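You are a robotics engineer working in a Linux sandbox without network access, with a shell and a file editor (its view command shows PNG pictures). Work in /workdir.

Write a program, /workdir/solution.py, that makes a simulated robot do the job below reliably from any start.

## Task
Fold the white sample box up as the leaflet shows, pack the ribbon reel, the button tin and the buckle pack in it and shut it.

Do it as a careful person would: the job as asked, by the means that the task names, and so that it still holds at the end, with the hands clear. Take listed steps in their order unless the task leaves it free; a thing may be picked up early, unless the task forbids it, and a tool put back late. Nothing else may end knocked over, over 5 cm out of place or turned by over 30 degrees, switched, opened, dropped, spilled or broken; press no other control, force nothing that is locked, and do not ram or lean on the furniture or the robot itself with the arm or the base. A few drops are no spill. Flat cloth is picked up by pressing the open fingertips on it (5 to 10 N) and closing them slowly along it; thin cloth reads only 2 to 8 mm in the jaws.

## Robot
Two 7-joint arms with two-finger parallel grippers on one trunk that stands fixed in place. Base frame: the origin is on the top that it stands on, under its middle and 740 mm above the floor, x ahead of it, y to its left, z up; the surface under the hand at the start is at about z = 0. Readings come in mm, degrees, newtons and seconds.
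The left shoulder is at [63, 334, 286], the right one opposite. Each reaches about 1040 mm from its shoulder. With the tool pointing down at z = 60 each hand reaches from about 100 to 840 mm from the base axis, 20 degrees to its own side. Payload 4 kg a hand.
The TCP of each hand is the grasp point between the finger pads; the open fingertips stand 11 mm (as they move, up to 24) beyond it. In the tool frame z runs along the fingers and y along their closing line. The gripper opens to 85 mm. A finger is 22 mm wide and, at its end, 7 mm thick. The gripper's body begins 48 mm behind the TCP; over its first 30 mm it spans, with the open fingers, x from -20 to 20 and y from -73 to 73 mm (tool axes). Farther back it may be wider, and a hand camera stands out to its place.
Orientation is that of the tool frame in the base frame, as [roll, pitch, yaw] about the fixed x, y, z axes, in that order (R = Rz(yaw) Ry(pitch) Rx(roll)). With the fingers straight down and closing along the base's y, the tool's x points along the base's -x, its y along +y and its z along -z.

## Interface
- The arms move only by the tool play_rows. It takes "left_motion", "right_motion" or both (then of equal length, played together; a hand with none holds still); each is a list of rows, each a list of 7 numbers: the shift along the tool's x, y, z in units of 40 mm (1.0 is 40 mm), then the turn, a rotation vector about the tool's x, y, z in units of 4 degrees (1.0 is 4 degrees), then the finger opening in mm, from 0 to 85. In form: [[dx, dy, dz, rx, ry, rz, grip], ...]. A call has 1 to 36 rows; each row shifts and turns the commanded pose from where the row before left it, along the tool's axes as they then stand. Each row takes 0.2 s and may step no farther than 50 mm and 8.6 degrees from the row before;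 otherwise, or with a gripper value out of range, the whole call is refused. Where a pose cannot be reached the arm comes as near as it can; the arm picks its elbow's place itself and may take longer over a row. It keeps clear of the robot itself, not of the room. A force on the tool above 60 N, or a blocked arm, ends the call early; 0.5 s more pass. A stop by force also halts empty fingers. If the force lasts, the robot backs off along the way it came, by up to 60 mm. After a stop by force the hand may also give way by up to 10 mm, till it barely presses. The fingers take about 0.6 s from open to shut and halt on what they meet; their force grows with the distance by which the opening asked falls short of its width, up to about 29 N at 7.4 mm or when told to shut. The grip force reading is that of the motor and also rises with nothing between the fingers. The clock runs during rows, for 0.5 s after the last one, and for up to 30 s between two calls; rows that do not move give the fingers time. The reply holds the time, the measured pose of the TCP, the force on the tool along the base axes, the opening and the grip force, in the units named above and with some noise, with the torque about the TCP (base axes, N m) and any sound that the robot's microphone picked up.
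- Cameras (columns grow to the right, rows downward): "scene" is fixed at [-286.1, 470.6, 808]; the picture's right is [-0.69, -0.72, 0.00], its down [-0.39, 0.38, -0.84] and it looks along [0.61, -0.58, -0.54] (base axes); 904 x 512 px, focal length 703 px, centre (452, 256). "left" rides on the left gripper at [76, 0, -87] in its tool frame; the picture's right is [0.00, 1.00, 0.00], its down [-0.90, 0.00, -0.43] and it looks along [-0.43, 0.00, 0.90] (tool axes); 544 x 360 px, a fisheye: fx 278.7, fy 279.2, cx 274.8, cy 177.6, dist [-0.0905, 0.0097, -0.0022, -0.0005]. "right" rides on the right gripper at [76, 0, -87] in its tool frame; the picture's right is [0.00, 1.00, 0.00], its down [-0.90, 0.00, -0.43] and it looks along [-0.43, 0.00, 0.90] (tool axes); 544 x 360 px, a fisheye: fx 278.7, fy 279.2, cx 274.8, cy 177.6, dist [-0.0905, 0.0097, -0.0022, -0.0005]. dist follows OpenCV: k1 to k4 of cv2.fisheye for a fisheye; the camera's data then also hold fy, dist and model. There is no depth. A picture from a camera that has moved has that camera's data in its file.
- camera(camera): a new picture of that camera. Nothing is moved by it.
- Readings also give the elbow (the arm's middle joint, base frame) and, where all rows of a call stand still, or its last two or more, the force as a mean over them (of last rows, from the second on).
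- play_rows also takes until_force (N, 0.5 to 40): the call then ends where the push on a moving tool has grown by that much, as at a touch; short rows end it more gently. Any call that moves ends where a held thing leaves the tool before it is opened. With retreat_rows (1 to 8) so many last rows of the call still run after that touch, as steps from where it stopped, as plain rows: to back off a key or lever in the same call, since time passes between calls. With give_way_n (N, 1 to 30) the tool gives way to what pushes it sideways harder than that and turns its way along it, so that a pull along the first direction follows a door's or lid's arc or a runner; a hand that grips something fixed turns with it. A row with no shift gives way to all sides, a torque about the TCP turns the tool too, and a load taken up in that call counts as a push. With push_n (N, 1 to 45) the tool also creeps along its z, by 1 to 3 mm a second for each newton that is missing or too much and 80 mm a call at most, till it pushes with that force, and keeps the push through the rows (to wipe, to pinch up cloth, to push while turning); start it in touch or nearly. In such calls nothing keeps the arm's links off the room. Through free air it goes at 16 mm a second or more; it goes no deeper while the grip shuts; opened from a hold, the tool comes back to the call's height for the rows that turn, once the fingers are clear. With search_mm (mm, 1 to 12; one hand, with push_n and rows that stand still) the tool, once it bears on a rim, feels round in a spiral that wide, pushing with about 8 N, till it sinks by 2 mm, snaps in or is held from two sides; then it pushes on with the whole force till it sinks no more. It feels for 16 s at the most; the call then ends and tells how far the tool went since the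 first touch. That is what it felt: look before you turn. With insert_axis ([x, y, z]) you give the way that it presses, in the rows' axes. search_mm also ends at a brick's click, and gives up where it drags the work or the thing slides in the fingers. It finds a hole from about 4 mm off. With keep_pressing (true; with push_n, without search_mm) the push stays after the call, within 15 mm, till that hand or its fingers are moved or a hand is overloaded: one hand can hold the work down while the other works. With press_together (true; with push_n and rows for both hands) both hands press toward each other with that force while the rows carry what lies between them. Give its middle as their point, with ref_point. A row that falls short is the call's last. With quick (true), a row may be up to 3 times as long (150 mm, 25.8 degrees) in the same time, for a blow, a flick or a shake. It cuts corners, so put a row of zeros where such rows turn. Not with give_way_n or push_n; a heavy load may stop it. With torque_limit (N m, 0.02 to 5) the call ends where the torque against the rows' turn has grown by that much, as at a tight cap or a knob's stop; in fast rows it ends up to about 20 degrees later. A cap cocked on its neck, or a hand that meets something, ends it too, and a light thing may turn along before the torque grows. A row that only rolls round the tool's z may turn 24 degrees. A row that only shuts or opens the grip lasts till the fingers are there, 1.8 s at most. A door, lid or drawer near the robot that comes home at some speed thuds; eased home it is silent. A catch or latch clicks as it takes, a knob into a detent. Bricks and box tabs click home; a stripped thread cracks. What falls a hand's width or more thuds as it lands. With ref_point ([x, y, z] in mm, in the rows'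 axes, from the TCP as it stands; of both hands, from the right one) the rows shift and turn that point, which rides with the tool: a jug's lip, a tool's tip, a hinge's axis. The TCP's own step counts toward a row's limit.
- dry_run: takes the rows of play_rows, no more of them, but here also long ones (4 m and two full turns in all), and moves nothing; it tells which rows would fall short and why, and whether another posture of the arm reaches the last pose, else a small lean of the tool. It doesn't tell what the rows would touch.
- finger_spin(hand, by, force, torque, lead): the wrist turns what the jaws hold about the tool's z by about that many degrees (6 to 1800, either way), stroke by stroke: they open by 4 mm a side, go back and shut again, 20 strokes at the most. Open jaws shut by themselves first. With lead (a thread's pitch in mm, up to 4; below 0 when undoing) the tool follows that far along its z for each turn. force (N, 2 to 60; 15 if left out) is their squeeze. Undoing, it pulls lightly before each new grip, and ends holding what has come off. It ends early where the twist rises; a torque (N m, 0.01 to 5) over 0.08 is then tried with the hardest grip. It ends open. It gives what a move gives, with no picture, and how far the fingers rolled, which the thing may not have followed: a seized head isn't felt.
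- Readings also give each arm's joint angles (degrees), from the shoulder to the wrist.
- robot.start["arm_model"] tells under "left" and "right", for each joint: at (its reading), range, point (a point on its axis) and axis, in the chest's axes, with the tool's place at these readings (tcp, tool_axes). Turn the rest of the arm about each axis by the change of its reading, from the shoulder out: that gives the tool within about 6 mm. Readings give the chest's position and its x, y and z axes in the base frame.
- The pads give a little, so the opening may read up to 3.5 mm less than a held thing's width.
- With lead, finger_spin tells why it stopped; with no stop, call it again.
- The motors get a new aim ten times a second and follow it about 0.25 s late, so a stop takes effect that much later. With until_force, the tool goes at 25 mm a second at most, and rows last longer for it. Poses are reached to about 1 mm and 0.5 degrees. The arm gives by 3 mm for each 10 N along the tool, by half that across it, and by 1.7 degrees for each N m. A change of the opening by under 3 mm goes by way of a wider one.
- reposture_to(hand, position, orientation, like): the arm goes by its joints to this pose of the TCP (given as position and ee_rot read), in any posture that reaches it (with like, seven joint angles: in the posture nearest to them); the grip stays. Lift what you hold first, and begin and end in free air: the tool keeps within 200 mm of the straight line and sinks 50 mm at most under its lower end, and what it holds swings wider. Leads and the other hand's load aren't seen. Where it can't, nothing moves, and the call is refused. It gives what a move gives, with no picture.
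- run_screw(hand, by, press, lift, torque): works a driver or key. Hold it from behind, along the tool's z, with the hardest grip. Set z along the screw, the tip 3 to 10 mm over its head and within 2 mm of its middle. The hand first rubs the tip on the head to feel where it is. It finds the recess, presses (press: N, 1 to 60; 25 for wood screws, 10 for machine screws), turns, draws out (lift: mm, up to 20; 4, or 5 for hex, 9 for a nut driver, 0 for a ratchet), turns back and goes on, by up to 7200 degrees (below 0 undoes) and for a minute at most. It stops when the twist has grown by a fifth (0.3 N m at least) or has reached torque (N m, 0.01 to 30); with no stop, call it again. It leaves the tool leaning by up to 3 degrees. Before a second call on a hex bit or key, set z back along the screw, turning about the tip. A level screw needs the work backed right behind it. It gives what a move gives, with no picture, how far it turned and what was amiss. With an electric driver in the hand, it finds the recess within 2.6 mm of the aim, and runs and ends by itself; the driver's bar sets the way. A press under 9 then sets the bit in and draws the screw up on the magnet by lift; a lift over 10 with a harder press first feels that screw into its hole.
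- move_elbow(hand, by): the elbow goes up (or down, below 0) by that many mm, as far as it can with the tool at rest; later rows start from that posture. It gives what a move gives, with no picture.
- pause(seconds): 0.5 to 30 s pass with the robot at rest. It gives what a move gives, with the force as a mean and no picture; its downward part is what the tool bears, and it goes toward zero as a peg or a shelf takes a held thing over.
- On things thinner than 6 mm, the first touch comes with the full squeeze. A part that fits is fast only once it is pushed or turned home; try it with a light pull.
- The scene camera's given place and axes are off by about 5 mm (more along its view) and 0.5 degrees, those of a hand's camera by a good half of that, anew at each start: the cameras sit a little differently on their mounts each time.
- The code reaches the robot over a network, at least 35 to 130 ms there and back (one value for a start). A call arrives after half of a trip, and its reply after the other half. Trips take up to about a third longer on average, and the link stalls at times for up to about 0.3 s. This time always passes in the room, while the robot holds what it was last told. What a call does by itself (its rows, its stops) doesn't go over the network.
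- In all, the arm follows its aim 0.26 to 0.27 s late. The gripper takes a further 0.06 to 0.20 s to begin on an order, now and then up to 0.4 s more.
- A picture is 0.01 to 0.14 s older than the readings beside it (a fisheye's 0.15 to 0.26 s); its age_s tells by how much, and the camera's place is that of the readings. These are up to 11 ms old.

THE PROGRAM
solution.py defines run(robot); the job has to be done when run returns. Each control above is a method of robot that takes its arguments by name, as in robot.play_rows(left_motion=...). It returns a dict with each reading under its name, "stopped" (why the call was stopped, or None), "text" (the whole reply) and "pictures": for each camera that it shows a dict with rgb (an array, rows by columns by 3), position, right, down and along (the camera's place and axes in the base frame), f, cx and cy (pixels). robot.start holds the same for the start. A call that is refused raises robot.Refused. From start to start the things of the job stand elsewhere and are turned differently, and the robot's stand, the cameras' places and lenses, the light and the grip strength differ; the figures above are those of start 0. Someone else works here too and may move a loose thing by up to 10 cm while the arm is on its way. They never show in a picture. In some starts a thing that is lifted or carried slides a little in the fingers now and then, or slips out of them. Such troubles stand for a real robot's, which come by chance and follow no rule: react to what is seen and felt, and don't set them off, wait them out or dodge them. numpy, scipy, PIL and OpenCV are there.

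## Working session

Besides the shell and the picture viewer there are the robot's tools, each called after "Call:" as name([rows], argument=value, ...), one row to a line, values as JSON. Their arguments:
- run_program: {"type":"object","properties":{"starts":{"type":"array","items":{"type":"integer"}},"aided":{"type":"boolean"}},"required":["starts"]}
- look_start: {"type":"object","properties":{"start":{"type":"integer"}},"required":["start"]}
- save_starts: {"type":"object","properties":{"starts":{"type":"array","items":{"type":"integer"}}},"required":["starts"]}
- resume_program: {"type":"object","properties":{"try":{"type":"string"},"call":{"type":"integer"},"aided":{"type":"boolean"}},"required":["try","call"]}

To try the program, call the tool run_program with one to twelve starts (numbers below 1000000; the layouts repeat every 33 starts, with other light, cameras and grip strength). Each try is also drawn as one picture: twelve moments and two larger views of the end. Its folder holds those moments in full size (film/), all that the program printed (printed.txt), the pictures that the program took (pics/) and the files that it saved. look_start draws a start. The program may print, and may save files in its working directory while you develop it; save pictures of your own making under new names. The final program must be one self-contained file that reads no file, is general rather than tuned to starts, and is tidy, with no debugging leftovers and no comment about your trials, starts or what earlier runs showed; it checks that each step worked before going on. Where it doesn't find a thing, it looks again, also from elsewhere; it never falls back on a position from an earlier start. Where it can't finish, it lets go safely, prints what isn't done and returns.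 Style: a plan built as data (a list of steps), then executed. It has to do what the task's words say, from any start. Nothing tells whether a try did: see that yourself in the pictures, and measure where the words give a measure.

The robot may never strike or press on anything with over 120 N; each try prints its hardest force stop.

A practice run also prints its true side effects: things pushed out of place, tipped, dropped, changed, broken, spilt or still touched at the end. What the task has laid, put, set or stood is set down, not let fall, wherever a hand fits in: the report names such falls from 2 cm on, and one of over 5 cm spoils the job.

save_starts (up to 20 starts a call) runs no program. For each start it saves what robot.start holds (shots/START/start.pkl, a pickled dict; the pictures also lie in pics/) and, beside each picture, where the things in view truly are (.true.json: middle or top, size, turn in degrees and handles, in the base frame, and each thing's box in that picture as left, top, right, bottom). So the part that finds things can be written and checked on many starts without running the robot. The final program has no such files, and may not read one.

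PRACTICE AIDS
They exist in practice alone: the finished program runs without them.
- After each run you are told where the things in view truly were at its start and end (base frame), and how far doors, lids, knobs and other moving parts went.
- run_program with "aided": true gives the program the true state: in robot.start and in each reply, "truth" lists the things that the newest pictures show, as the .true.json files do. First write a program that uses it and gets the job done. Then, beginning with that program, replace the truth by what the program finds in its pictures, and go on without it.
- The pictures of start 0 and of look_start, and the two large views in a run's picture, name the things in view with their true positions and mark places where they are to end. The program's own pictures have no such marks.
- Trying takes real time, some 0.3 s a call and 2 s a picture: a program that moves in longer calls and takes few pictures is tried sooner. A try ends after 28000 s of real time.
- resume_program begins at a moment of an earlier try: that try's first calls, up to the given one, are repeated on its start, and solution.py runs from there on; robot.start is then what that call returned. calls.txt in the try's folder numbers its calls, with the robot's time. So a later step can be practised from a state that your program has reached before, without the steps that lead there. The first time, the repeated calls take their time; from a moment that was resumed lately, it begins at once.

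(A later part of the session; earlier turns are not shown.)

```bash
cd /workdir; cat dev/f_job.py
```

```text
# ---------------------------------------------------------------- the job

class Moved(Exception):
    """Something is not where it was; the step has to be thought over."""


def posed(frame, run, by=np.zeros(3)):
    """Poses of a frame that lies on the table, in the base frame."""
    return [(place(frame, p) + by, spin(frame[2]) @ R, gap) for p, R, gap in run]


def way_start(frame, way):
    return posed(frame, [way.start])[0]


class Job:
    def __init__(self, robot):
        self.arms, self.sight, self.room = Arms(robot), Sight(), None
        self.angles, self.loose, self.packed, self.fallen = {}, {}, {}, set()
        self.held, self.tried, self.origin, self.placed = None, None, None, False
        self.states, self.poorest = (), 0.4

    @property
    def box(self):
        return self.sight.box

    def run_of(self, way, *names, by=np.zeros(3)):
        return posed(self.box, [pose for name in names for pose in way.runs[name]], by)

    def toward(self, direction):
        return spin(self.box[2]) @ direction

    def obstacles(self, but=None):
        """Points of the card and of the trimmings that lie about."""
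        return np.vstack([place(self.box, card_points(self.angles))]
                         + [thing_points(name, *where) for name, where in self.loose.items() if name != but])

    # ------------------------------------------------------------ looking

    def views(self, cameras=CAMERAS):
        time.sleep(0.4)
        return [View(camera, self.arms.picture(camera), self.arms.balls()) for camera in cameras]

    def look_round(self, radius, height, rolls):
        """Views from high up, all round each hand."""
        arms, views = self.arms, []
        for hand in HANDS:
            arms.rise(hand, radius, height)
        for hand in HANDS:
            for roll in rolls if arms.chart(hand)[5] < 0 else rolls[::-1]:
                arms.play(hand, arms.thin_out(hand, [arms.chart(hand), np.r_[arms.chart(hand)[:5], roll]]))
                views += self.views([hand])
        return views + self.views(["scene"])

    def survey(self):
        """Finds the table and what is on it."""
        sight, views = self.sight, []
        for look, enough in (((380, 750, (-120, 0, 120)), 1), ((420, 690, (-160, -60, 60, 160)), 0.7)):
            views += self.look_round(*look)
            sight.learn_table_colour(views)
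            table, table_score = sight.find_table(views)
            blank, blank_score = sight.find_blank(views, table)
            sight.expect_box(blank, 10)
            sight.fit(views)
            leaflet, leaflet_score = sight.find_leaflet(views, table)
            things = {name: sight.find_thing(views, name, table, 750, BOARD_HEIGHT) for name in THINGS}
            if min(table_score / 0.25, blank_score / 0.6, leaflet_score / 0.6, *(s / 0.35 for _, s in things.values())) > enough:
                break
        else:
            raise Trouble("the box, the leaflet or a trimming is not to be seen")
        table[2] += 180 * (cos(leaflet[2] - table[2]) < 0)
        board, _ = sight.find_board(views, np.mean([pose for pose, _ in things.values()], 0))
        self.room = sight.room = Room(table, leaflet, board, sight.find_clutter(views, table, board))
        self.loose = {name: (pose, BOARD_HEIGHT) for name, (pose, _) in things.items()}

    def expect(self, pose, doubt, angles):
        self.sight.expect_box(pose, doubt)
        for name, angle in angles.items():
            self.sight.expect_angle(name, angle, 12 if angle < -20 else 4)

    def allow_for(self, step, unsure=True):
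        """Lets the next looks weigh the states that a step may have left the card in.  When a step is tried
        again, a poorer fit will do, as a camera close to the card magnifies each misfit."""
        self.states = step.states if unsure else ()
        self.poorest = 0.4 - 0.04 * min(step.troubles, 2)

    def fit(self, views, doubt):
        """Fits the box and its springy creases to the views.  Gives how well it fits, and the creases' angles."""
        sight = self.sight
        angles = self.angles | sight.likeliest(views, self.states)
        self.expect(self.box, doubt, angles)
        share, count = sight.fit(views)
        return share * (count > 30), angles

    def recognise(self, views, doubt, span):
        """Fits the box where it should be and, unless that fits very well, within span of there.  A poorer fit
        will do where the box seems not to have moved; with none, all stays as it was."""
        sight, fits = self.sight, []
        self.expect(self.box, doubt, self.angles)
        state, spread = sight.state.copy(), sight.spread.copy()
        for reach in (0, 15, span):
            if reach:
                sight.search(views, reach)
            share, angles = self.fit(views, 5 if reach else doubt)
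            stayed = np.linalg.norm((self.box - state[:3]) * vec(1, 1, 3)) < 2 * doubt
            fits.append((share + 0.03 * (not reach), share > (self.poorest if stayed else 0.52), angles, sight.state, sight.spread))
            sight.state, sight.spread = state.copy(), spread.copy()
            if share > 0.72:
                break
        _, enough, *estimate = max(fits, key=lambda fit: fit[0])
        if enough:
            self.angles, sight.state, sight.spread = estimate
        return enough

    def locate(self, doubt=4):
        """Measures where the box is from where the hands are."""
        if not self.recognise(self.views(), doubt, 30 if self.held else 120):
            raise Trouble("the box is not to be seen as it should be")

    def confirm(self):
        """Looks at the box once more before a hand goes down to it."""
        before = self.box
        self.locate()
        if np.linalg.norm((self.box - before) * vec(1, 1, 4)) > 18:
            raise Moved

    def check(self, step, felt):
        """Looks whether the card stands as the step should leave it.  If it was felt to bend, less will do."""
        views, undone = self.views(), {name: self.angles.get(name, 0) for name in step.result}
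        if self.sight.favours(views, step.result, undone) < (-0.5 if felt else 0.1):
            raise Trouble(f"the {step.name} has not stayed where it should")
        self.angles.update(step.result)
        self.recognise(views, 4, 30)

    def overview(self, middle):
        """Views of a place from both hands, held high over it as far as they get there."""
        self.let_go()
        views = []
        for hand in HANDS:
            self.park(hand, facing=middle)
            views += self.views([hand])
        return views + self.views(["scene"])

    def find_box(self):
        """Looks for the box from above, in ever wider bounds and with other guesses at its lid.  Tells whether it was seen."""
        known = self.angles
        for span in (120, 120, 300):
            views = self.overview(self.box)
            for guess in [{}] + [state for state in self.states if "lid" in state][15::18]:
                self.angles = known | guess
                if self.recognise(views, 8, span):
                    return True
        self.angles = known
        return False

    def find_thing(self, name, views, span):
        """Measures anew where a trimming lies and tells whether it was seen.  One that fell may lie upside down."""
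        for by_colour in (True, False) if name in self.fallen else (True,):
            pose, base = self.loose[name]
            for _ in range(2):
                pose, score = self.sight.find_thing(views, name, pose, span, base, by_colour)
                assumed, base = base, self.ground_at(pose)
                if score < 0.35 or base == assumed:
                    break
            if score >= 0.35:
                self.loose[name] = pose, base
                return True
        return False

    def ground_at(self, pose):
        point = pose * vec(1, 1, 0)
        if oblong_distance(BOARD, unplace(self.room.board, point)) < 0:
            return BOARD_HEIGHT
        return CARD if oblong_distance(PANELS["floor"][3], unplace(self.box, point)) < 0 else 0.0

    # ------------------------------------------------------------ getting about

    def go(self, hand, p, R, gap, margin=22):
        """Brings a hand to a pose through free air."""
        arms = self.arms
        for behind in (0, 0, 100):
            route = arms.route(hand, p, R, gap, self.room, self.obstacles(arms.carried), margin, behind)
            if route:
                break
            if not (self.held and self.held[0] != hand):
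                direct = arms.thin_out(hand, [arms.chart(hand), to_chart(hand, p[None], R[None])[0]])
                self.park(other(hand), arm_balls(hand, [(*pose, gap) for pose in direct[::-3]]))
        else:
            raise Barred(f"there is no free path for the {hand} hand")
        if not arms.travel(hand, [(*pose, gap) for pose in route]):
            raise Trouble(f"the {hand} hand was stopped on its way")
        arms.reach(hand, p, R, 3)

    def hover(self, hand, pose, up=90, margin=22):
        """Brings a hand as far above a pose as it gets with ease, for its camera to look."""
        p, R, gap = pose
        others = self.arms.centres(other(hand))
        ways = [Way((up - h) / 25, at=[(p + h * Z, R, gap)]) for h in np.linspace(0, up, 4)]
        free = [way.start for _, way, balls in rate(hand, ways, np.zeros(3), self.room)
                if ball_gap(balls, ARM_RADII, others, ARM_RADII)[0] > 25]
        self.go(hand, *(free[0] if free else pose), margin)

    def park(self, hand, keep_off=np.zeros((0, 3)), facing=None):
        """Takes a hand up, out of the way of the other arm and of these balls, or to where it sees a place."""
        arms = self.arms
        here = arms.chart(hand)
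        rolls = [np.clip(here[5], -120, 120)] if facing is None else (-135, -45, 45, 135)
        C = np.array(list(product(range(-160, 161, 10), (300, 380, 460, 540), (610, 700), [0], [0], rolls)))
        P, R = from_chart(hand, C)
        joints, elbow, _ = posture(hand, P, R)
        balls = arm_centres(hand, hand_centres(P, R, arms.gap[hand]), elbow)
        others = np.vstack([arms.centres(other(hand))[0], keep_off.reshape(-1, 3)])
        cost = (np.linalg.norm((C - here) * CHART_SCALE, axis=1) / 200 + shortfall(joints, 30)
                + shortfall(self.room.clearance(balls) - 25, 40) + 3 * shortfall(ball_gap(balls, ARM_RADII, others, ARM_RADII) - 30, 110))
        if facing is not None:
            cost += np.linalg.norm((P - 170 * R[:, :, 0] - facing)[:, :2], axis=1) / 25 + arms.random.uniform(0, 3, len(C))
        for i in np.argsort(cost)[:8]:
            route = np.isfinite(cost[i]) and arms.route(hand, P[i], R[i], arms.gap[hand], self.room, self.obstacles())
            if route and arms.travel(hand, route):
                return

    def make_room(self, hand, poses, also=np.zeros((0, 3))):
        """Parks the other hand if it is where this one has to go, or where the box will pass."""
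        balls, others = arm_balls(hand, poses), self.arms.centres(other(hand))
        if ball_gap(others, ARM_RADII, balls, ARM_RADII)[0] < 60 or len(also) and ball_gap(others, ARM_RADII, also, [0])[0] < 40:
            self.park(other(hand), balls)

    def let_go(self):
        """The pressing hand aims well below the table, so it rises straight until it is free."""
        if self.held:
            hand, self.held = self.held[0], None
            p, R = self.arms.pose(hand)
            self.arms.shift(hand, 38 * Z)
            self.arms.play(hand, [(p - 45 * R[:, 2], R)])

    def come_down(self, hand, way):
        """Puts the shut fingers on the card."""
        self.hover(hand, way_start(self.box, way), 60)
        self.confirm()
        above, (p, R, _) = self.run_of(way, "down")
        self.arms.move(hand, [above])
        self.arms.reach(hand, p + 12 * Z, R, 1.5)
        if not self.arms.touch(hand, -20 * Z) or abs(self.arms.pose(hand)[0][2] - p[2]) > 6:
            raise Trouble("the card is not felt where it should be")
        self.held = hand, way

    def hold(self, hand, way, force):
        """Presses the card down and keeps it so."""
        arms = self.arms
        self.come_down(hand, way)
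        for force in (force, 0.75 * force, 0.55 * force):
            blocked = arms.stay(hand, 4, push=-force * Z, keep_pressing=True)
            for _ in range(3):
                aside = arms.force(hand) * vec(1, 1, 0)
                if not blocked and np.linalg.norm(aside) > 2.5:
                    blocked = arms.shift(hand, 0.6 * aside, push=-force * Z, keep_pressing=True)
            if not blocked:
                return
            way.cost += 1
        raise Trouble("the box can't be held down")

    def begin(self, step, force=38):
        """Picks the hands and a way, holds the box down and brings the working hand to the way's start.
        Where the holding arm would bar its path, the working hand goes first."""
        _, hand, way, hold = choose(step, self.box, self.room, self.held)
        self.tried = hold
        if self.held != (other(hand), hold):
            self.let_go()
            self.make_room(other(hand), self.run_of(hold, "down"))
            self.hold(other(hand), hold, force)
        try:
            self.hover(hand, way_start(self.box, way))
        except Barred:
            way.cost += 1
            self.let_go()
            self.hover(hand, way_start(self.box, way), 30)
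            self.hold(other(hand), hold, force)
            self.hover(hand, way_start(self.box, way), 30)
        self.confirm()
        self.tried = way
        if not self.arms.can_follow(hand, self.run_of(way, *way.runs)):
            raise Trouble(f"the {hand} hand would fall short")
        self.arms.move(hand, [way_start(self.box, way)])
        return hand, way

    # ------------------------------------------------------------ sliding the box

    def slide(self, legs):
        arms = self.arms
        self.let_go()
        for hand, grip, path in legs:
            swept = place_each(path, raised(self.angles)[::5]).reshape(-1, 3)
            self.make_room(hand, [posed(pose, grip.runs["down"])[k] for pose in path for k in (0, 1)], swept)
            if grip.start[2] == 0:
                self.drag(hand, grip, path)
                return
            self.hover(hand, way_start(self.box, grip))
            self.confirm()
            above, at = self.run_of(grip, "down")
            arms.reach(hand, *above[:2], 1.5)
            if arms.play(hand, [at], until_force=5):
                raise Trouble("the fingers don't get round the wall")
            if not 0.8 < arms.close(hand) < 16:
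                raise Trouble("the wall is not in the fingers")
            fading = np.clip(1 - np.arange(len(path)) / min(4, len(path) - 1), 0, 1)
            path = path + fading[:, None] * (self.box - path[0])
            for part in np.array_split(path[1:], len(path) // 12 + 1):
                poses = [(*posed(pose, grip.runs["down"])[1][:2], 0) for pose in part]
< truncated lines 311-332 >
...ce."""
        for step in todo:
            if step.action == "pack" and not step.ways:
                self.plan_packing(step, todo)
        for _ in range(4):
            due = [step for step in todo if step.stage == todo[0].stage]
            costs = [choose(step, self.box, self.room, self.held)[0] + 2 * step.troubles for step in due]
            step, walls = due[int(np.argmin(costs))], bool(wall_ways(self.angles))
            cost = min(costs) - 2 * step.troubles
            if walls and not self.placed:
                cost = max(choose(later, self.box, self.room, roughly=True)[0] for later in todo)
            self.placed = walls
            if cost < (5 if walls else 8):
                return step
            legs = best_slide(todo, self.box, self.angles, self.room, self.arms.random)
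            if legs:
                self.slide(legs)
            elif np.isfinite(min(costs)):
                return step
        raise Trouble("the hands can't get at the box")

    # ------------------------------------------------------------ folding

    def lift_edge(self, hand, way, inward, force):
        """Presses a fingertip against a flat panel's edge and slowly carries it up by friction.  Gives how far
        off its expected place the edge was."""
        arms, inward = self.arms, self.toward(inward)
        arms.reach(hand, *self.run_of(way, "near")[-1][:2])
        arms.touch(hand, -7 * Z, 2)
        arms.shift(hand, 12 * inward - 1.2 * Z, step=5)
        for _ in range(5):
            felt = arms.force(hand)
            missing = force + felt @ inward
            if missing < 2.5 and felt[2] > 1.5:
                break
            arms.shift(hand, min(missing / 2, 5) * inward + np.clip(felt[2] - 4, -3, 6) / 3.3 * Z)
        off = arms.pose(hand)[0] - self.run_of(way, "lift")[0][0]
        arms.move(hand, self.run_of(way, "lift", by=off + 1.5 * Z)[1:], step=3)
        return off * vec(1, 1, 0)

    def resisted(self, hand, seconds):
        """Keeps a crease bent until it has set, and tells whether its spring was felt."""
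        return np.linalg.norm(self.arms.pause(hand, seconds)) > 1

    def let_set(self, hand, way, step, seconds=3):
        """Lets a bent crease set and spring back, and looks at it."""
        step.begun = self.resisted(hand, seconds)
        self.arms.move(hand, self.run_of(way, "away"))
        self.check(step, step.begun)

    def fold(self, step):
        """Bends a panel well past upright, as it springs back."""
        hand, way = self.begin(step)
        off = self.lift_edge(hand, way, -PANELS[step.name][2], 14)
        self.arms.pause(hand, 2)
        for run in ("off", "beside"):
            self.arms.move(hand, self.run_of(way, run))
        self.arms.move(hand, self.run_of(way, "under", by=off / 2) + self.run_of(way, "over"))
        self.arms.move(hand, self.run_of(way, "over")[-1:])
        self.let_set(hand, way, step, 4)

    def tuck_in(self, step):
        arms = self.arms
        hand, way = self.begin(step)
        arms.move(hand, self.run_of(way, "near", "sweep"))
        felt = np.linalg.norm(arms.pause(hand, 3)[:2]) > 0.28
        arms.move(hand, self.run_of(way, "away"))
        self.check(step, felt)

    def curl(self, step):
        """Bends the front wall's lower crease first and its top one next, so that the inner one won't take all the bend."""
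        arms = self.arms
        hand, way = self.begin(step)
        for force in (14, 9, 15, 9):
            if not step.begun:
                self.lift_edge(hand, way, Y, force)
                step.begun = self.resisted(hand, 3)
                self.angles.update(front=17 * step.begun, top=9)
                arms.move(hand, self.run_of(way, "down"))
                self.locate()
        if not step.begun:
            raise Trouble("the front wall's edge keeps slipping off the finger")
        arms.move(hand, self.run_of(way, "curl")[:1] * 3 + self.run_of(way, "curl"))
        self.let_set(hand, way, step, 4)

    def lock(self, step):
        """Rolls the inner wall over the ears and presses it home till its two tabs click into the floor."""
        arms = self.arms
        hand, way = self.begin(step)
        state = "standing" if self.angles["front"] > 80 else "sprung" if self.angles["inner"] else "curled"
        stopped = arms.play(hand, self.run_of(way, state, "down"), until_force=28)
        self.angles["inner"] = 0 if stopped and state == "sprung" else 35
        if stopped or arms.play(hand, self.run_of(way, "pinch"), step=4) or arms.close(hand) > 28:
            raise Trouble("the inner wall does not go down")
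        for _ in range(4):
            if arms.reply[hand + "_finger_gap"] > 11.5:
                arms.shift(hand, self.toward(-6 * Y), step=2)
        if arms.reply[hand + "_finger_gap"] > 13:
            raise Trouble("the inner wall does not go home")
        arms.set_gap(hand, 30)
        arms.shift(hand, 50 * Z)
        for pose in self.run_of(way, "top"):
            arms.move(hand, [pose] * 3)
            arms.touch(hand, -15 * Z, 3)
            arms.stay(hand, 8, push=-22 * Z)
            arms.shift(hand, 20 * Z)
            if arms.clicks > 1:
                break
        arms.shift(hand, 40 * Z)
        self.check(step, arms.clicks > 0)
        if arms.clicks < 2 and step.troubles < 3:
            raise Trouble("the tabs have not clicked in")

    def swing_up(self, step):
        """Bends the back wall up, with the lid."""
        arms = self.arms
        hand, way = self.begin(step)
        arms.move(hand, self.run_of(way, "near"))
        arms.move(hand, self.run_of(way, "grip") * 2)
        if not 0.8 < arms.close(hand) < 8:
            raise Trouble("the lid's flap is not in the fingers")
        arms.move(hand, self.run_of(way, "swing"))
        self.let_set(hand, way, step)

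    def stand_up(self, step):
        """Pushes the back wall upright, against its ears."""
        hand, way = self.begin(step, 25)
        self.arms.move(hand, self.run_of(way, "near", "up"), step=25)
        self.let_set(hand, way, step, 4)

    def shut(self, step):
        """One hand pushes the lid over near its hinge; the other one holds the box and leads the flap in."""
        arms = self.arms
        hand, way = self.begin(step, 20)
        arms.move(hand, self.run_of(way, "near", "up"), step=25)
        if arms.force(other(hand))[2] < 6:
            raise Trouble("the box has slipped from under the holding hand")
        self.angles.update(back=40, lid=20)
        if arms.play(hand, self.run_of(way, "over"), until_force=13):
            raise Trouble("the lid catches on something")
        self.angles.update(back=70, lid=50)
        (helper, guide), self.held = self.held, None
        arms.move(helper, self.run_of(guide, "ready"))
        arms.move(hand, self.run_of(way, "lower"))
        arms.move(helper, self.run_of(guide, "guide"))
        for pose, back_off in zip(self.run_of(way, "tuck"), self.run_of(guide, "yielding")):
            arms.play(hand, [pose], until_force=11)
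            arms.move(helper, [back_off])
        for pose in self.run_of(way, "home"):
            if arms.play(hand, [pose], until_force=9) and arms.tip_height(hand) > LID_TOP + 3:
                raise Trouble("the flap does not go in")
        arms.pause(hand, 5)
        arms.shift(hand, 40 * Z)
        self.make_room(hand, self.run_of(way, "front"))
        p, R, _ = self.run_of(way, "front")[0]
        arms.move(hand, [(p + 40 * Z, R)])
        arms.touch(hand, -46 * Z, 2)
        proud = arms.tip_height(hand) > LID_TOP + 1
        arms.shift(hand, 50 * Z)
        if proud:
            raise Trouble("the lid has not gone home")
        self.angles.update(step.result)
        self.allow_for(step)
        if not self.find_box() or min(self.angles["back"], self.angles["lid"]) < 80:
            raise Trouble("the lid is not seen to stay shut")

    # ------------------------------------------------------------ packing

    def plan_packing(self, step, todo):
        """The ways to pack a thing, with the box and the other things as they will be by then."""
        earlier = [s for s in todo if s.stage < step.stage]
        angles = self.angles | {name: a for s in earlier for name, a in s.result.items()}
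        packed = self.packed | {s.name: np.r_[SLOTS[s.name][:2], 90] for s in earlier if s.name in SLOTS}
        card = np.vstack([raised(angles)] + [thing_points(name, pose, CARD) for name, pose in packed.items()])
        around = [thing_points(name, *where) for name, where in self.loose.items() if name != step.name and name not in packed]
        around = np.vstack([*around, place(self.box, raised(self.angles)) if not earlier else [-1000 * Z]])
        step.ways = carry_ways(step.name, *self.loose[step.name], around, card, self.room)

    def pick_up(self, hand, name, pick):
        arms = self.arms
        before = self.loose[name][0]
        self.make_room(hand, posed(before, pick.runs["down"]))
        self.hover(hand, way_start(before, pick), 30)
        if not self.find_thing(name, self.views([hand]), 130):
            raise Trouble(f"the {name} is not where it was")
        pose = self.loose[name][0]
        pose[2] = before[2] + (pose[2] - before[2] + 90) % 180 - 90
        if np.linalg.norm((pose - before) * vec(1, 1, 1.5)) > 15:
            raise Moved
        above, (p, R, _) = run = posed(pose, pick.runs["down"])
        arms.move(hand, [above])
        arms.reach(hand, p + 28 * Z, R)
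        if arms.play(hand, [(p, R)], until_force=4) and arms.pose(hand)[0][2] > p[2] + 4:
            raise Trouble(f"the fingers don't get round the {name}")
        if min(abs(2 * THINGS[name].max(0) - 1.5 - arms.close(hand))) > 5:
            raise Trouble(f"the {name} is not in the fingers")
        arms.carried, self.origin = name, (hand, run)
        arms.shift(hand, 75 * Z, step=25)

    def feel_load(self, hand):
        """Makes sure that the hand still has what it picked up."""
        arms, name = self.arms, self.arms.carried
        if name and arms.reply[hand + "_finger_gap"] < 30:
            arms.carried, below = None, arms.pose(hand)[0] * vec(1, 1, 0)
            self.loose[name] = below, self.ground_at(below)
            self.fallen.add(name)
            raise Trouble(f"the {name} slipped from the fingers")

    def carry_over(self, hand, run):
        self.feel_load(hand)
        self.make_room(hand, run)
        try:
            self.hover(hand, (*run[0][:2], 0.0), 30, 40)
        finally:
            self.feel_load(hand)

    def set_down(self, hand, run):
        """Lets go of what a hand carries only once it is felt to rest."""
        arms = self.arms
        above, (p, R, gap) = run
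        try:
            arms.move(hand, [above[:2]])
            arms.reach(hand, p + 22 * Z, R, 1.5)
            if not arms.touch(hand, -30 * Z, 2):
                raise Trouble(f"the {arms.carried} does not come to rest")
        finally:
            self.feel_load(hand)
        arms.set_gap(hand, gap)
        arms.carried = None
        arms.shift(hand, 90 * Z, step=25)

    def seek(self, name):
        """Looks for a thing from higher up, in ever wider bounds."""
        for span in (150, 400, 800):
            if self.find_thing(name, self.overview(self.loose[name][0]), span):
                return
        raise Trouble(f"the {name} is not to be seen")

    def pack(self, step):
        name = step.name
        self.let_go()
        _, hand, way, _ = choose(step, self.box, self.room)
        step.ways = ()
        self.pick_up(hand, name, way.pick)
        self.carry_over(hand, self.run_of(way, "down"))
        self.locate()
        self.set_down(hand, self.run_of(way, "down"))
        self.loose[name] = np.r_[place(self.box, SLOTS[name])[:2], self.box[2] + 90], CARD
        self.find_thing(name, self.views([hand]), 60)
        if not self.count_as_packed(name):
            raise Trouble(f"the {name} is not in the box")

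    def count_as_packed(self, name):
        """Takes a thing off the list of loose ones, if it lies in the box."""
        if name in self.loose and self.loose[name][1] == CARD:
            pose, _ = self.loose.pop(name)
            self.packed[name] = np.r_[unplace(self.box, pose * vec(1, 1, 0))[:2], pose[2] - self.box[2]]
        return name in self.packed

    # ------------------------------------------------------------ the whole

    def release(self):
        """Puts back what a hand carries, and takes both hands off the box."""
        arms = self.arms
        if arms.carried:
            self.carry_over(*self.origin)
            self.set_down(*self.origin)
        for hand in HANDS:
            if self.held and self.held[0] == hand:
                continue
            if arms.reply[hand + "_finger_gap"] > arms.gap[hand] + 0.8:
                arms.set_gap(hand, min(arms.reply[hand + "_finger_gap"] + 20, 85))
            arms.shift(hand, np.clip(110 - arms.pose(hand)[0][2], 0, 80) * Z)
        self.let_go()

    def start_afresh(self, step):
        self.allow_for(step, step.troubles)
        self.release()
        for hand in filter(self.arms.turned_over, HANDS):
            self.arms.rise(hand, 380, 750)
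        self.find_box()
        if step.name in self.loose:
            step.ways = ()
            self.seek(step.name)

    def work_through(self, todo):
        """Takes the steps off the list as they get done."""
        self.survey()
        setbacks, upset = 0, None
        while todo:
            step, self.tried = todo[0], None
            try:
                if upset:
                    self.start_afresh(upset)
                step = self.next_step(todo)
                self.allow_for(step, step.troubles)
                getattr(self, step.action)(step)
                todo.remove(step)
                upset = None
            except (Moved, Trouble) as trouble:
                setbacks, upset = setbacks + 1, step
                step.troubles += isinstance(trouble, Trouble)
                if self.tried and isinstance(trouble, Trouble):
                    self.tried.cost += 1.5
                if step.troubles > 2 and self.count_as_packed(step.name):
                    print(f"The {step.name} fell over the box and is left as it lies: {trouble}.")
                    todo.remove(step)
                elif step.troubles > 5 or setbacks > 30:
                    raise Trouble(str(trouble) or "things keep moving")

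    def withdraw(self):
        if self.room:
            self.release()
            for hand in HANDS:
                self.park(hand)


def run(robot):
    job, todo = Job(robot), make_plan()
    try:
        job.work_through(todo)
        print("The box is folded, packed and shut.")
    except (Trouble, robot.Refused) as trouble:
        print(f"Stopped: {trouble}.  Not done: {', '.join(map(str, todo))}.")
    try:
        job.withdraw()
    except (Trouble, robot.Refused) as trouble:
        print(f"The hands are not clear: {trouble}.")
```

```bash
cd /workdir; cat dev/a_core.py
```

```text
"""Folds the white sample box, packs the three trimmings in it and shuts it.

Lengths are in mm, angles in degrees, forces in N.  The box frame has its origin on the table
under the middle of the box's floor, y toward the lid and z up.
"""
import re
import time
from itertools import product

import cv2
import numpy as np
from scipy import ndimage, sparse
from scipy.sparse.csgraph import dijkstra
from scipy.spatial import cKDTree
from scipy.spatial.distance import cdist
from scipy.spatial.transform import Rotation

X, Y, Z = np.eye(3)
HANDS = ("left", "right")


class Trouble(Exception):
    """A step did not come out as it should."""


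class Barred(Trouble):
    """There is no free path for a hand."""


# ---------------------------------------------------------------- geometry

def vec(*values):
    return np.array(values, float)


def unit(v):
    return v / np.linalg.norm(v, axis=-1, keepdims=True)


def sin(a):
    return np.sin(np.radians(a))


def cos(a):
    return np.cos(np.radians(a))


def bearing(v):
    return np.degrees(np.arctan2(v[..., 1], v[..., 0]))


def heading(a):
    return np.stack([cos(a), sin(a), np.zeros_like(a, dtype=float)], -1)


def wrap(a):
    return (a + 180) % 360 - 180


def turn(rotvec):
    return Rotation.from_rotvec(rotvec, degrees=True).as_matrix()


def spin(a):
    return turn(np.multiply.outer(a, Z))


def angle_between(R0, R1):
    return np.degrees(Rotation.from_matrix(R0.T @ R1).magnitude())


def downward(yaw, lean=np.zeros(3)):
    """A tool that points down with its x toward yaw; the wrist then leans by the level vector lean."""
    return turn(np.cross(Z, lean)) @ spin(yaw) @ np.diag([1.0, -1.0, -1.0])


def place(pose, points):
    """Points of a frame that lies on the table at pose = (x, y, yaw), in the base frame."""
    return points @ spin(pose[2]).T + vec(pose[0], pose[1], 0)


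def place_each(poses, points):
    return points @ spin(poses[:, 2]).transpose(0, 2, 1) + poses[:, None] * vec(1, 1, 0)


def unplace(pose, points):
    return (points - vec(pose[0], pose[1], 0)) @ spin(pose[2])


def segment_distance(points, a, b):
    d = points - a
    t = np.clip(d @ (b - a) / ((b - a) @ (b - a)), 0, 1)
    return np.linalg.norm(d - t[..., None] * (b - a), axis=-1)


def along(a, b, step):
    return np.linspace(a, b, max(2, int(np.ceil(np.linalg.norm(np.subtract(b, a)) / step)) + 1))


def inside(polygon, points):
    """Whether the points lie in a convex polygon."""
    edges = np.roll(polygon, -1, 0) - polygon
    d = points[..., None, :2] - polygon
    side = edges[:, 0] * d[..., 1] - edges[:, 1] * d[..., 0]
    return (side >= 0).all(-1) | (side <= 0).all(-1)


def both_sides(*right_half):
    return [*right_half, *[(-x, y) for x, y in right_half[::-1]]]


def oblong(width, length):
    return np.array(both_sides((width / 2, -length / 2), (width / 2, length / 2)))


def oblong_distance(outline, points):
    beyond = abs(points[..., :2]) - outline.max(0)
    return np.linalg.norm(np.maximum(beyond, 0), axis=-1) + np.minimum(beyond.max(-1), 0)


def disc(width):
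    return width / 2 * heading(np.arange(0, 360, 15))[:, :2]


# ---------------------------------------------------------------- the box

CARD = 3.0
HALF_W, HALF_D, WALL = 96.5, 86.6, 51.0
EAR_Y, LID_HALF_W, LID_Y, FLAP_Y = 83.2, 92.1, 137.6, 300.5
TOP_Y, INNER_Y, INNER_END = -137.6, -144.4, -192.3


def blank_panels():
    """name: (parent, point of the crease, direction from the crease into the panel, outline), as cut."""
    panels = {
        "floor": (None, None, None, both_sides((HALF_W, -HALF_D), (HALF_W, HALF_D))),
        "front": ("floor", -HALF_D * Y, -Y, both_sides((HALF_W, TOP_Y), (HALF_W, -HALF_D))),
        "top": ("front", TOP_Y * Y, -Y, both_sides((92.5, INNER_Y), (92.5, TOP_Y))),
        "inner": ("top", INNER_Y * Y, -Y, both_sides((90, INNER_END), (93.8, INNER_Y))),
        "back": ("floor", HALF_D * Y, Y, both_sides((95, HALF_D), (95, LID_Y))),
        "lid": ("back", LID_Y * Y, Y, both_sides((LID_HALF_W, LID_Y), (LID_HALF_W, FLAP_Y))),
        "flap": ("lid", FLAP_Y * Y, Y, both_sides((88, FLAP_Y), (75.5, 343.3))),
    }
    for s, hand in ((-1, "left"), (1, "right")):
        def mirrored(*points, ys=1):
            return [(s * x, ys * y) for x, y in points]
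        panels[hand + " side"] = ("floor", s * HALF_W * X, s * X,
                                  mirrored((HALF_W, -EAR_Y), (147.3, -EAR_Y), (147.3, EAR_Y), (HALF_W, EAR_Y)))
        panels[hand + " wing"] = ("lid", s * LID_HALF_W * X + 231 * Y, s * X,
                                  mirrored((LID_HALF_W, 142), (103, 147), (118, 163), (128, 180), (134.7, 193),
                                           (134.7, 277.5), (LID_HALF_W, 295)))
        for ys, end in ((-1, "front"), (1, "back")):
            panels[f"{hand} {end} ear"] = (hand + " side", ys * EAR_Y * Y, ys * Y,
                                           mirrored((98.5, EAR_Y), (145.4, EAR_Y), (145.4, 123), (135.7, 141.3),
                                                    (98.5, 141.3), ys=ys))
    return {name: (*p[:3], np.array(p[3], float)) for name, p in panels.items()}


PANELS = blank_panels()


def panel_frames(angles):
    """For each panel, (R, t) that takes its flat points to the box frame with the creases at these angles."""
    frames = {"floor": (np.eye(3), np.zeros(3))}
    for name, (parent, point, outward, _) in PANELS.items():
        if parent:
            R0, t0 = frames[parent]
            R = turn(np.cross(outward, Z) * angles.get(name, 0))
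            pivot = point + CARD / 2 * Z
            frames[name] = (R0 @ R, R0 @ (pivot - R @ pivot) + t0)
    return frames


def panel_samples(outline, step=12):
    rim = np.vstack([along(a, b, step) for a, b in zip(outline, np.roll(outline, -1, 0))])
    lo, hi = outline.min(0), outline.max(0)
    grid = np.mgrid[lo[0]:hi[0]:step, lo[1]:hi[1]:step].reshape(2, -1).T
    flat = np.vstack([rim, grid[inside(outline, grid)]])
    return np.c_[flat, np.full(len(flat), CARD / 2)]


SAMPLES = {name: panel_samples(panel[3]) for name, panel in PANELS.items()}
BORDERS = {name: np.vstack([along([*a, CARD / 2], [*b, CARD / 2], 25)[1:] for a, b in zip(outline, np.roll(outline, -1, 0))])
           for name, (*_, outline) in PANELS.items()}


def card_points(angles, samples=SAMPLES):
    """Points all over the card, or along the panels' borders, in the box frame."""
    return np.vstack([samples[name] @ R.T + t for name, (R, t) in panel_frames(angles).items()])


# ---------------------------------------------------------------- the robot's shape and reach

UPPER_ARM, FOREARM, WRIST_TO_TCP = 420.8, 314.3, 309.5
SHOULDER = {"left": vec(60, 330, 285.7), "right": vec(60, -330, 285.7)}
POLE = [(vec(0, 0, 0), vec(0, 0, 40), 52), (vec(-80, 0, 105), vec(52, 0, 105), 34),
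        (vec(0, 0, 110), vec(-250, 0, 1060), 32)]
FEET = [(s * vec(1, 1, 0), s + 10 * Z, 50) for s in SHOULDER.values()]
FIXED_BALLS = np.array([(*p, r) for a, b, r in POLE + FEET for p in along(a, b, r)])


def other(hand):
    return HANDS[1 - HANDS.index(hand)]


def tip_length(gap):
    """How far the fingertips stand beyond the TCP."""
    return np.interp(gap, (0, 20, 40, 60, 85), (24, 24.2, 22.8, 18.8, 11.2))


def lowest_tip(R, gap):
    """How far the fingertips reach below the TCP."""
    return -min((R @ vec(x, y, tip_length(gap)))[2] for x in (-11, 11) for y in (-gap / 2 - 7, gap / 2 + 7))


def hand_balls(gap):
    """Balls (x, y, z, radius) that cover a hand, in the tool frame; the fingers' come first."""
    tip, y = tip_length(gap), gap / 2
    pairs = [(0, y + 3, tip - 10, 11), (0, y + 5, tip - 28, 12), (0, y + 12, tip - 48, 17),
             (0, 28 + 0.7 * y, tip - 68, 19), (0, 44 + 0.25 * y, -64 - 0.25 * y, 20), (0, 18, -74, 26),
             (56, 28, -152, 25)]
    singles = [(0, 0, -112, 41), (-42, 0, -102, 22), (80, 0, -100, 23), (52, 0, -112, 14),
               (0, 0, -150, 39), (0, 0, -190, 39), (0, 0, -230, 39), (0, 0, -268, 42), (0, 0, -WRIST_TO_TCP, 50)]
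    return np.array([(x, s * y, z, r) for x, y, z, r in pairs for s in (1, -1)] + singles)


def hand_centres(P, R, gap):
    """Centres (n, balls, 3) of a hand's balls at n poses."""
    gaps = np.broadcast_to(gap, len(P))
    kinds, index = np.unique(gaps, return_inverse=True)
    local = np.array([hand_balls(g)[:, :3] for g in kinds])[index]
    return P[:, None] + local @ R.transpose(0, 2, 1)


HAND_RADII = hand_balls(0)[:, 3]
FOREARM_AT, UPPER_AT = vec(0.17, 0.34, 0.5, 0.67, 0.84, 1.0), vec(0.15, 0.3, 0.45, 0.6, 0.75, 0.88)
ARM_RADII = np.r_[HAND_RADII, 44, 44, 46, 48, 50, 58, np.full(6, 52)]


def arm_centres(hand, centres, elbow):
    """Adds the balls of the forearm and the upper arm to those of a hand."""
    wrist, shoulder = centres[:, -1], SHOULDER[hand]
    return np.concatenate([centres, wrist[:, None] + FOREARM_AT[:, None] * (elbow - wrist)[:, None],
                           shoulder + UPPER_AT[:, None] * (elbow - shoulder)[:, None]], 1)


def posture(hand, P, R):
    """The elbow-up posture at n poses: the room left to the joints' ends (as mm), the elbow, the last joint."""
    axis = R[:, :, 2]
    reach = P - WRIST_TO_TCP * axis - SHOULDER[hand]
    d = np.linalg.norm(reach, axis=1)
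    toward = reach / d[:, None]
    hinge = unit(np.cross(Z, toward))
    first = np.clip((UPPER_ARM ** 2 - FOREARM ** 2 + d ** 2) / (2 * d), 0, UPPER_ARM)
    upper = first[:, None] * toward + np.sqrt(UPPER_ARM ** 2 - first ** 2)[:, None] * np.cross(toward, hinge)
    forearm = unit(reach - upper)
    bend = np.degrees(np.arccos(np.clip((forearm * axis).sum(1), -1, 1)))
    wrist_hinge = np.cross(forearm, axis)
    wrist_hinge = unit(wrist_hinge * np.sign((wrist_hinge * hinge).sum(1))[:, None] + 0.1 * hinge)
    roll = np.degrees(np.arctan2((wrist_hinge * R[:, :, 0]).sum(1), -(wrist_hinge * R[:, :, 1]).sum(1)))
    room = np.min([722 - d, d - 246, 3 * (115 - bend), 1.5 * (170 - abs(roll)), 2 * (170 - abs(bearing(reach))),
                   np.hypot(reach[:, 0], reach[:, 1]) - 120], 0)
    return room, SHOULDER[hand] + upper, roll


def arm_balls(hand, poses):
    """Centres of the whole arm's balls at poses (p, R, gap)."""
    P, R, gaps = (np.array(column) for column in zip(*poses))
    return arm_centres(hand, hand_centres(P, R, gaps), posture(hand, P, R)[1])


def to_chart(hand, P, R):
    """Poses as (bearing, radius and height of the wrist, lean out and across, roll): straight lines
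    in these terms keep the tool pointing down and never wind the wrist past its end."""
    wrist = P - WRIST_TO_TCP * R[:, :, 2] - SHOULDER[hand] * vec(1, 1, 0)
    azimuth = bearing(wrist)
    local = spin(-azimuth) @ R
    up = -local[:, :, 2]
    lean = np.degrees(np.arccos(np.clip(up[:, 2], -1, 1)))[:, None] * heading(bearing(up))
    roll = bearing((turn(-np.cross(Z, lean)) @ local)[:, :, 0])
    return np.c_[azimuth, np.hypot(wrist[:, 0], wrist[:, 1]), wrist[:, 2], lean[:, :2], roll]


def from_chart(hand, C):
    R = spin(C[:, 0]) @ downward(C[:, 5], np.c_[C[:, 3:5], np.zeros(len(C))])
    wrist = SHOULDER[hand] * vec(1, 1, 0) + C[:, 1:2] * heading(C[:, 0]) + C[:, 2:3] * Z
    return wrist + WRIST_TO_TCP * R[:, :, 2], R


CHART_SCALE = vec(8, 1, 1, 5.5, 5.5, 3)
OPEN_AIR = (-160, 240, 380, -15, -15, -150), (160, 660, 900, 15, 15, 150)
TUCKED_IN = (-160, 222, 420, 10, -8, -150), (160, 240, 480, 20, 8, 150)


TABLE, BOARD, BOARD_HEIGHT = oblong(1500, 800), oblong(100, 280), 9.0
LEAFLET_W, LEAFLET_TOP, LEAFLET_HEEL = 420, vec(0, 135, 265), vec(0, 193, 0)
THING_HEIGHT, CLUTTER_HEIGHT = 18.5, 110.0


class Room:
    """Distances to what the arms and the box must keep clear of.  The wall is behind the table's +y edge."""

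    STEP, CORNER, CELLS = 12.0, vec(-840, -1200, 0), (166, 201, 76)

    def __init__(self, table, leaflet, board, clutter):
        self.table, self.board = table, board
        grid = np.moveaxis(np.indices(self.CELLS), 0, -1) * self.STEP + self.CORNER
        ground, z = grid[:, :, :1], grid[:1, :1, :, 2]
        wall = TABLE[:, 1].max() + 5 - unplace(table, ground)[..., 1]
        low = [(oblong_distance(BOARD, unplace(board, ground)), BOARD_HEIGHT + THING_HEIGHT),
               (cKDTree(clutter).query(ground)[0] - 10, CLUTTER_HEIGHT)]
        q = unplace(leaflet, grid)
        aside = np.maximum(abs(q[..., 0]) - LEAFLET_W / 2, 0)
        q[..., 0] = 0
        tent = np.hypot(aside, np.min([segment_distance(q, np.zeros(3), end) for end in (LEAFLET_TOP, LEAFLET_HEEL)], 0)) - 5
        self.plan = np.min([wall, tent[:, :, :1], *(d for d, _ in low)], 0)[..., 0]
        self.space = np.minimum(tent, wall)
        for d, height in low:
            self.space = np.minimum(self.space, np.hypot(np.maximum(d, 0), np.maximum(z - height, 0)))
        for a, b, r in POLE + FEET:
            self.space = np.minimum(self.space, segment_distance(grid, a, b) - r)

    def look_up(self, field, points):
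        cells = np.moveaxis((points - self.CORNER) / self.STEP, -1, 0)[:field.ndim]
        return ndimage.map_coordinates(field, cells, order=1, mode="nearest")

    def clearance(self, centres, skip=0):
        """Of whole arms (n, balls, 3), but for their first balls and the root of the upper arm."""
        keep = np.r_[skip:len(ARM_RADII) - len(UPPER_AT), -3, -2, -1]
        return (self.look_up(self.space, centres[:, keep]) - ARM_RADII[keep]).min(1)

    def card_clearance(self, poses, card):
        """Of points of the box at many poses.  Flat card passes under the robot's feet."""
        flat = card[:, 2] < CARD + 2
        return np.hstack([self.look_up(self.plan, place_each(poses, card[flat])),
                          self.look_up(self.space, place_each(poses, card[~flat]))]).min(1)

    def on_table(self, points):
        """How far the points lie within the table's edges."""
        return -oblong_distance(TABLE, unplace(self.table, points))


def ball_gap(a, radii_a, b, radii_b):
    """Least gap of each of n sets of balls a (n, k, 3) to all the balls b (..., m, 3)."""
    b = b.reshape(-1, 3)
    d = cdist(a.reshape(-1, 3), b) - np.resize(radii_b, len(b))
    return (d.min(1).reshape(a.shape[:2]) - radii_a).min(1)


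def connect(start, goal, advance, sample):
    """A path between two points, found by growing a tree from each; or None.
    advance(a, b) tells how far one gets from a straight toward b."""
    trees = [[start]], [[goal]]
    for i in range(800):
        aim, branches = sample(), {}
        for side in (i % 2, 1 - i % 2):
            near = min(trees[side], key=lambda branch: np.linalg.norm(branch[-1] - aim))
            aim = advance(near[-1], aim)
            branches[side] = near + [aim]
            trees[side].append(branches[side])
        if branches[0][-1] is branches[1][-1]:
            break
    else:
        return None
    points = branches[0] + branches[1][-2::-1]
    points = [point for a, b in zip(points, points[1:]) for point in along(a, b, 120)[1:]]
    path = [start]
    while points:
        far = next((k for k in range(len(points) - 1, 0, -1) if advance(path[-1], points[k]) is points[k]), 0)
        path, points = path + [points[far]], points[far + 1:]
    return path


# ---------------------------------------------------------------- moving the arms

class Arms:
    """The robot's controls, in terms of poses in the base frame."""

    def __init__(self, robot):
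        self.robot = robot
        self.reply = robot.start
        self.gap = {hand: 85.0 for hand in HANDS}
        self.carried, self.clicks = None, 0
        self.random = np.random.default_rng(0)

    def call(self, control, **arguments):
        self.reply = getattr(self.robot, control)(**arguments)
        self.clicks += str(self.reply.get("heard")).count("click")

    def pose(self, hand):
        return (vec(*self.reply[hand + "_position"]),
                Rotation.from_euler("xyz", self.reply[hand + "_ee_rot"], degrees=True).as_matrix())

    def force(self, hand):
        return vec(*self.reply[hand + "_contact_force"])

    def tip_height(self, hand):
        p, R = self.pose(hand)
        return p[2] - lowest_tip(R, self.gap[hand])

    def chart(self, hand):
        return to_chart(hand, *(part[None] for part in self.pose(hand)))[0]

    def centres(self, hand):
        p, R = self.pose(hand)
        return arm_centres(hand, hand_centres(p[None], R[None], self.gap[hand]), vec(*self.reply[hand + "_elbow"])[None])

    def rows(self, hand, poses, step, twist):
        """The rows that lead through the poses, each with the pose that it ends at."""
        p, R = self.pose(hand)
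        rows = []
        for p1, R1, *gap in poses:
            self.gap[hand] = float(gap[0]) if gap else self.gap[hand]
            rotvec = Rotation.from_matrix(R.T @ R1).as_rotvec(degrees=True)
            n = int(np.ceil(max(np.linalg.norm(p1 - p) / step, np.linalg.norm(rotvec) / twist, 1)))
            shift = (p1 - p) / n
            for _ in range(n):
                row = [*(R.T @ shift / 40).tolist(), *(rotvec / n / 4).tolist(), self.gap[hand]]
                p, R = p + shift, R @ turn(rotvec / n)
                rows.append((row, (p, R, self.gap[hand])))
        return rows

    def play(self, hand, poses, step=48, twist=8.4, push=None, **options):
        """Moves through poses (p, R) or (p, R, gap); push is a force (base frame) to keep up meanwhile.
        Returns whether a stop ended the move.  Card that slides off an empty hand doesn't stop it."""
        while poses:
            if push is not None:
                options.update(push_n=float(np.linalg.norm(push)), insert_axis=unit(push @ self.pose(hand)[1]).tolist())
            rows, ends = zip(*self.rows(hand, poses, step, twist))
            self.call("play_rows", **{hand + "_motion": list(rows[:36])}, **options)
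            stop, done = self.reply["stopped"], 36
            if stop:
                if "left the tool" not in stop or self.carried:
                    return True
                done = max(1, int(re.search(r"row (\d+)", stop)[1]) - 1)
            poses = ends[done:]
        return False

    def move(self, hand, poses, **options):
        """The same, where nothing should stop the hand."""
        if self.play(hand, poses, **options) or np.linalg.norm(self.pose(hand)[0] - poses[-1][0]) > 25:
            raise Trouble(f"the {hand} hand was stopped on its way")

    def can_follow(self, hand, poses):
        """Asks the robot, with nothing moving, whether the hand gets to all these poses."""
        gap = self.gap[hand]
        rows = [row for row, _ in self.rows(hand, poses[::-1 - len(poses) // 36][::-1], 1000, 180)]
        self.gap[hand] = gap
        text = self.robot.dry_run(**{hand + "_motion": rows})["text"]
        return all(float(by) < 3 for by in re.findall(r"short by ([\d.]+) mm", text))

    def reach(self, hand, p, R, within=0.8):
        """Goes straight to a pose and takes out the error that a long move leaves."""
        for _ in range(3):
            if np.linalg.norm(self.pose(hand)[0] - p) < within and angle_between(self.pose(hand)[1], R) < 1:
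                return
            self.move(hand, [(p, R)])
        if np.linalg.norm(self.pose(hand)[0] - p) > within + 3:
            raise Trouble(f"the {hand} hand does not reach its pose")

    def raise_elbow(self, hand):
        """Brings the elbow back to where the plans take it to be."""
        highest = posture(hand, *(part[None] for part in self.pose(hand)))[1][0]
        if np.linalg.norm(highest - self.reply[hand + "_elbow"]) > 60:
            self.call("move_elbow", hand=hand, by=400)

    def rise(self, hand, radius, height):
        """Takes a hand high up and its arm into the posture that the plans take it to have."""
        here, side = self.chart(hand), 1 if hand == "right" else -1
        self.play(hand, self.thin_out(hand, [here, np.r_[here[:2], max(here[2], 690), here[3:]]]))
        last_joint = np.clip(self.reply[hand + "_joint angles"][-1], -120, 120)
        goal = vec(here[0], radius, height, 0, 0, side * last_joint)
        (p,), (R,) = from_chart(hand, goal[None])
        try:
            self.call("reposture_to", hand=hand, position=p.tolist(),
                      orientation=Rotation.from_matrix(R).as_euler("xyz", degrees=True).tolist(),
                      like=vec(side * here[0], 10, 0, 70, 0, 100, last_joint).tolist())
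        except self.robot.Refused:
            self.play(hand, self.thin_out(hand, [self.chart(hand), goal]))
            self.raise_elbow(hand)

    def turned_over(self, hand):
        """Whether the arm has got into the posture in which its first joint points away from the hand."""
        first = self.reply[hand + "_joint angles"][0] * (1 if hand == "right" else -1)
        return abs(first - self.chart(hand)[0]) > 85

    def travel(self, hand, route):
        """Follows a route in stretches, as the elbow lags on a long one.  Returns whether it got to the end."""
        for start in range(0, len(route), 12):
            stretch = route[start:start + 12]
            if self.play(hand, stretch) or np.linalg.norm(self.pose(hand)[0] - stretch[-1][0]) > 25:
                return False
            self.raise_elbow(hand)
        return True

    def shift(self, hand, by, **options):
        p, R = self.pose(hand)
        return self.play(hand, [(p + by, R)], **options)

    def touch(self, hand, by, force=2.5):
        return self.shift(hand, by, step=5, until_force=force)

    def stay(self, hand, rows, **options):
        return self.play(hand, [self.pose(hand)] * rows, **options)

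    def set_gap(self, hand, gap):
        if gap != self.gap[hand]:
            self.gap[hand] = float(gap)
            self.call("play_rows", **{hand + "_motion": [[0, 0, 0, 0, 0, 0, float(gap)]]})

    def close(self, hand):
        """Shuts the fingers and gives the width of what is between them."""
        self.gap[hand] = 0.0
        self.call("play_rows", **{hand + "_motion": [[0, 0, 0, 0, 0, 0, 0]]})
        return self.reply[hand + "_finger_gap"]

    def pause(self, hand, seconds):
        """Gives the mean force on a hand meanwhile."""
        self.call("pause", seconds=seconds)
        return vec(*self.reply[hand + "_mean force"])

    def picture(self, camera):
        return self.robot.camera(camera=camera)["pictures"][camera]

    def balls(self):
        """Balls (x, y, z, radius) that cover the whole robot."""
        return np.vstack([FIXED_BALLS, *(np.c_[self.centres(hand)[0], ARM_RADII] for hand in HANDS)])

    def route(self, hand, p, R, gap, room, card, margin=22, behind=0):
        """Poses that lead the hand to (p, R), clear of the room, the card and the other arm; or None.
        The elbow gets no farther behind the shoulder than told, since there the arm may turn over into another posture."""
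        others, tree = self.centres(other(hand)), cKDTree(card)
        widest = max(gap, self.gap[hand])

        def clearance(C):
            P, Rs = from_chart(hand, C)
            joints, elbow, _ = posture(hand, P, Rs)
            hands = [hand_centres(P, Rs, g) for g in {gap, widest}]
            arm = arm_centres(hand, hands[0], elbow)
            ahead = ((elbow - SHOULDER[hand]) * heading(C[:, 0])).sum(1) + margin + behind - 12
            return np.min([joints + margin, ahead, room.clearance(arm), ball_gap(arm, ARM_RADII, others, ARM_RADII) - 5]
                          + [(np.minimum(tree.query(h)[0], h[..., 2]) - HAND_RADII).min(1) for h in hands], 0)

        here = self.pose(hand)
        ends = to_chart(hand, np.array([here[0], p]), np.array([here[1], R])) * CHART_SCALE
        at_ends = np.minimum(clearance(ends / CHART_SCALE), margin) - 3

        def advance(a, b):
            C = along(a, b, 16)
            blocked = clearance(C / CHART_SCALE) < np.minimum((at_ends + 0.15 * cdist(C, ends)).min(1), margin)
            return C[max(blocked.argmax() - 2, 0)] if blocked.any() else b

        def sample():
            kind = self.random.integers(3)
            if kind == 2:
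                return ends[self.random.integers(2)] + self.random.normal(size=6) * 90 + 100 * np.eye(6)[2]
            return self.random.uniform(*(OPEN_AIR, TUCKED_IN)[kind]) * CHART_SCALE

        for rise in (0, 40, 90, 160, 250, 330):
            lifted = ends.copy()
            lifted[:, 2] = np.maximum(ends[:, 2], ends[:, 2].min() + rise)
            path = [ends[0], *lifted, ends[1]] if rise else list(ends)
            if all(advance(a, b) is b for a, b in zip(path, path[1:])):
                break
        else:
            path = connect(*ends, advance, sample) if at_ends[1] > -15 else None
        return path and self.thin_out(hand, np.array(path) / CHART_SCALE)

    @staticmethod
    def thin_out(hand, path):
        """Poses along a path of the chart, each as far from the last as one row goes."""
        poses = []
        for a, b in zip(path, path[1:]):
            P, R = from_chart(hand, along(a * CHART_SCALE, b * CHART_SCALE, 4) / CHART_SCALE)
            last = 0
            for i in range(1, len(P)):
                if i == len(P) - 1 or np.linalg.norm(P[i + 1] - P[last]) > 47 or angle_between(R[last], R[i + 1]) > 8.2:
                    poses.append((P[i], R[i]))
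                    last = i
        return poses
```

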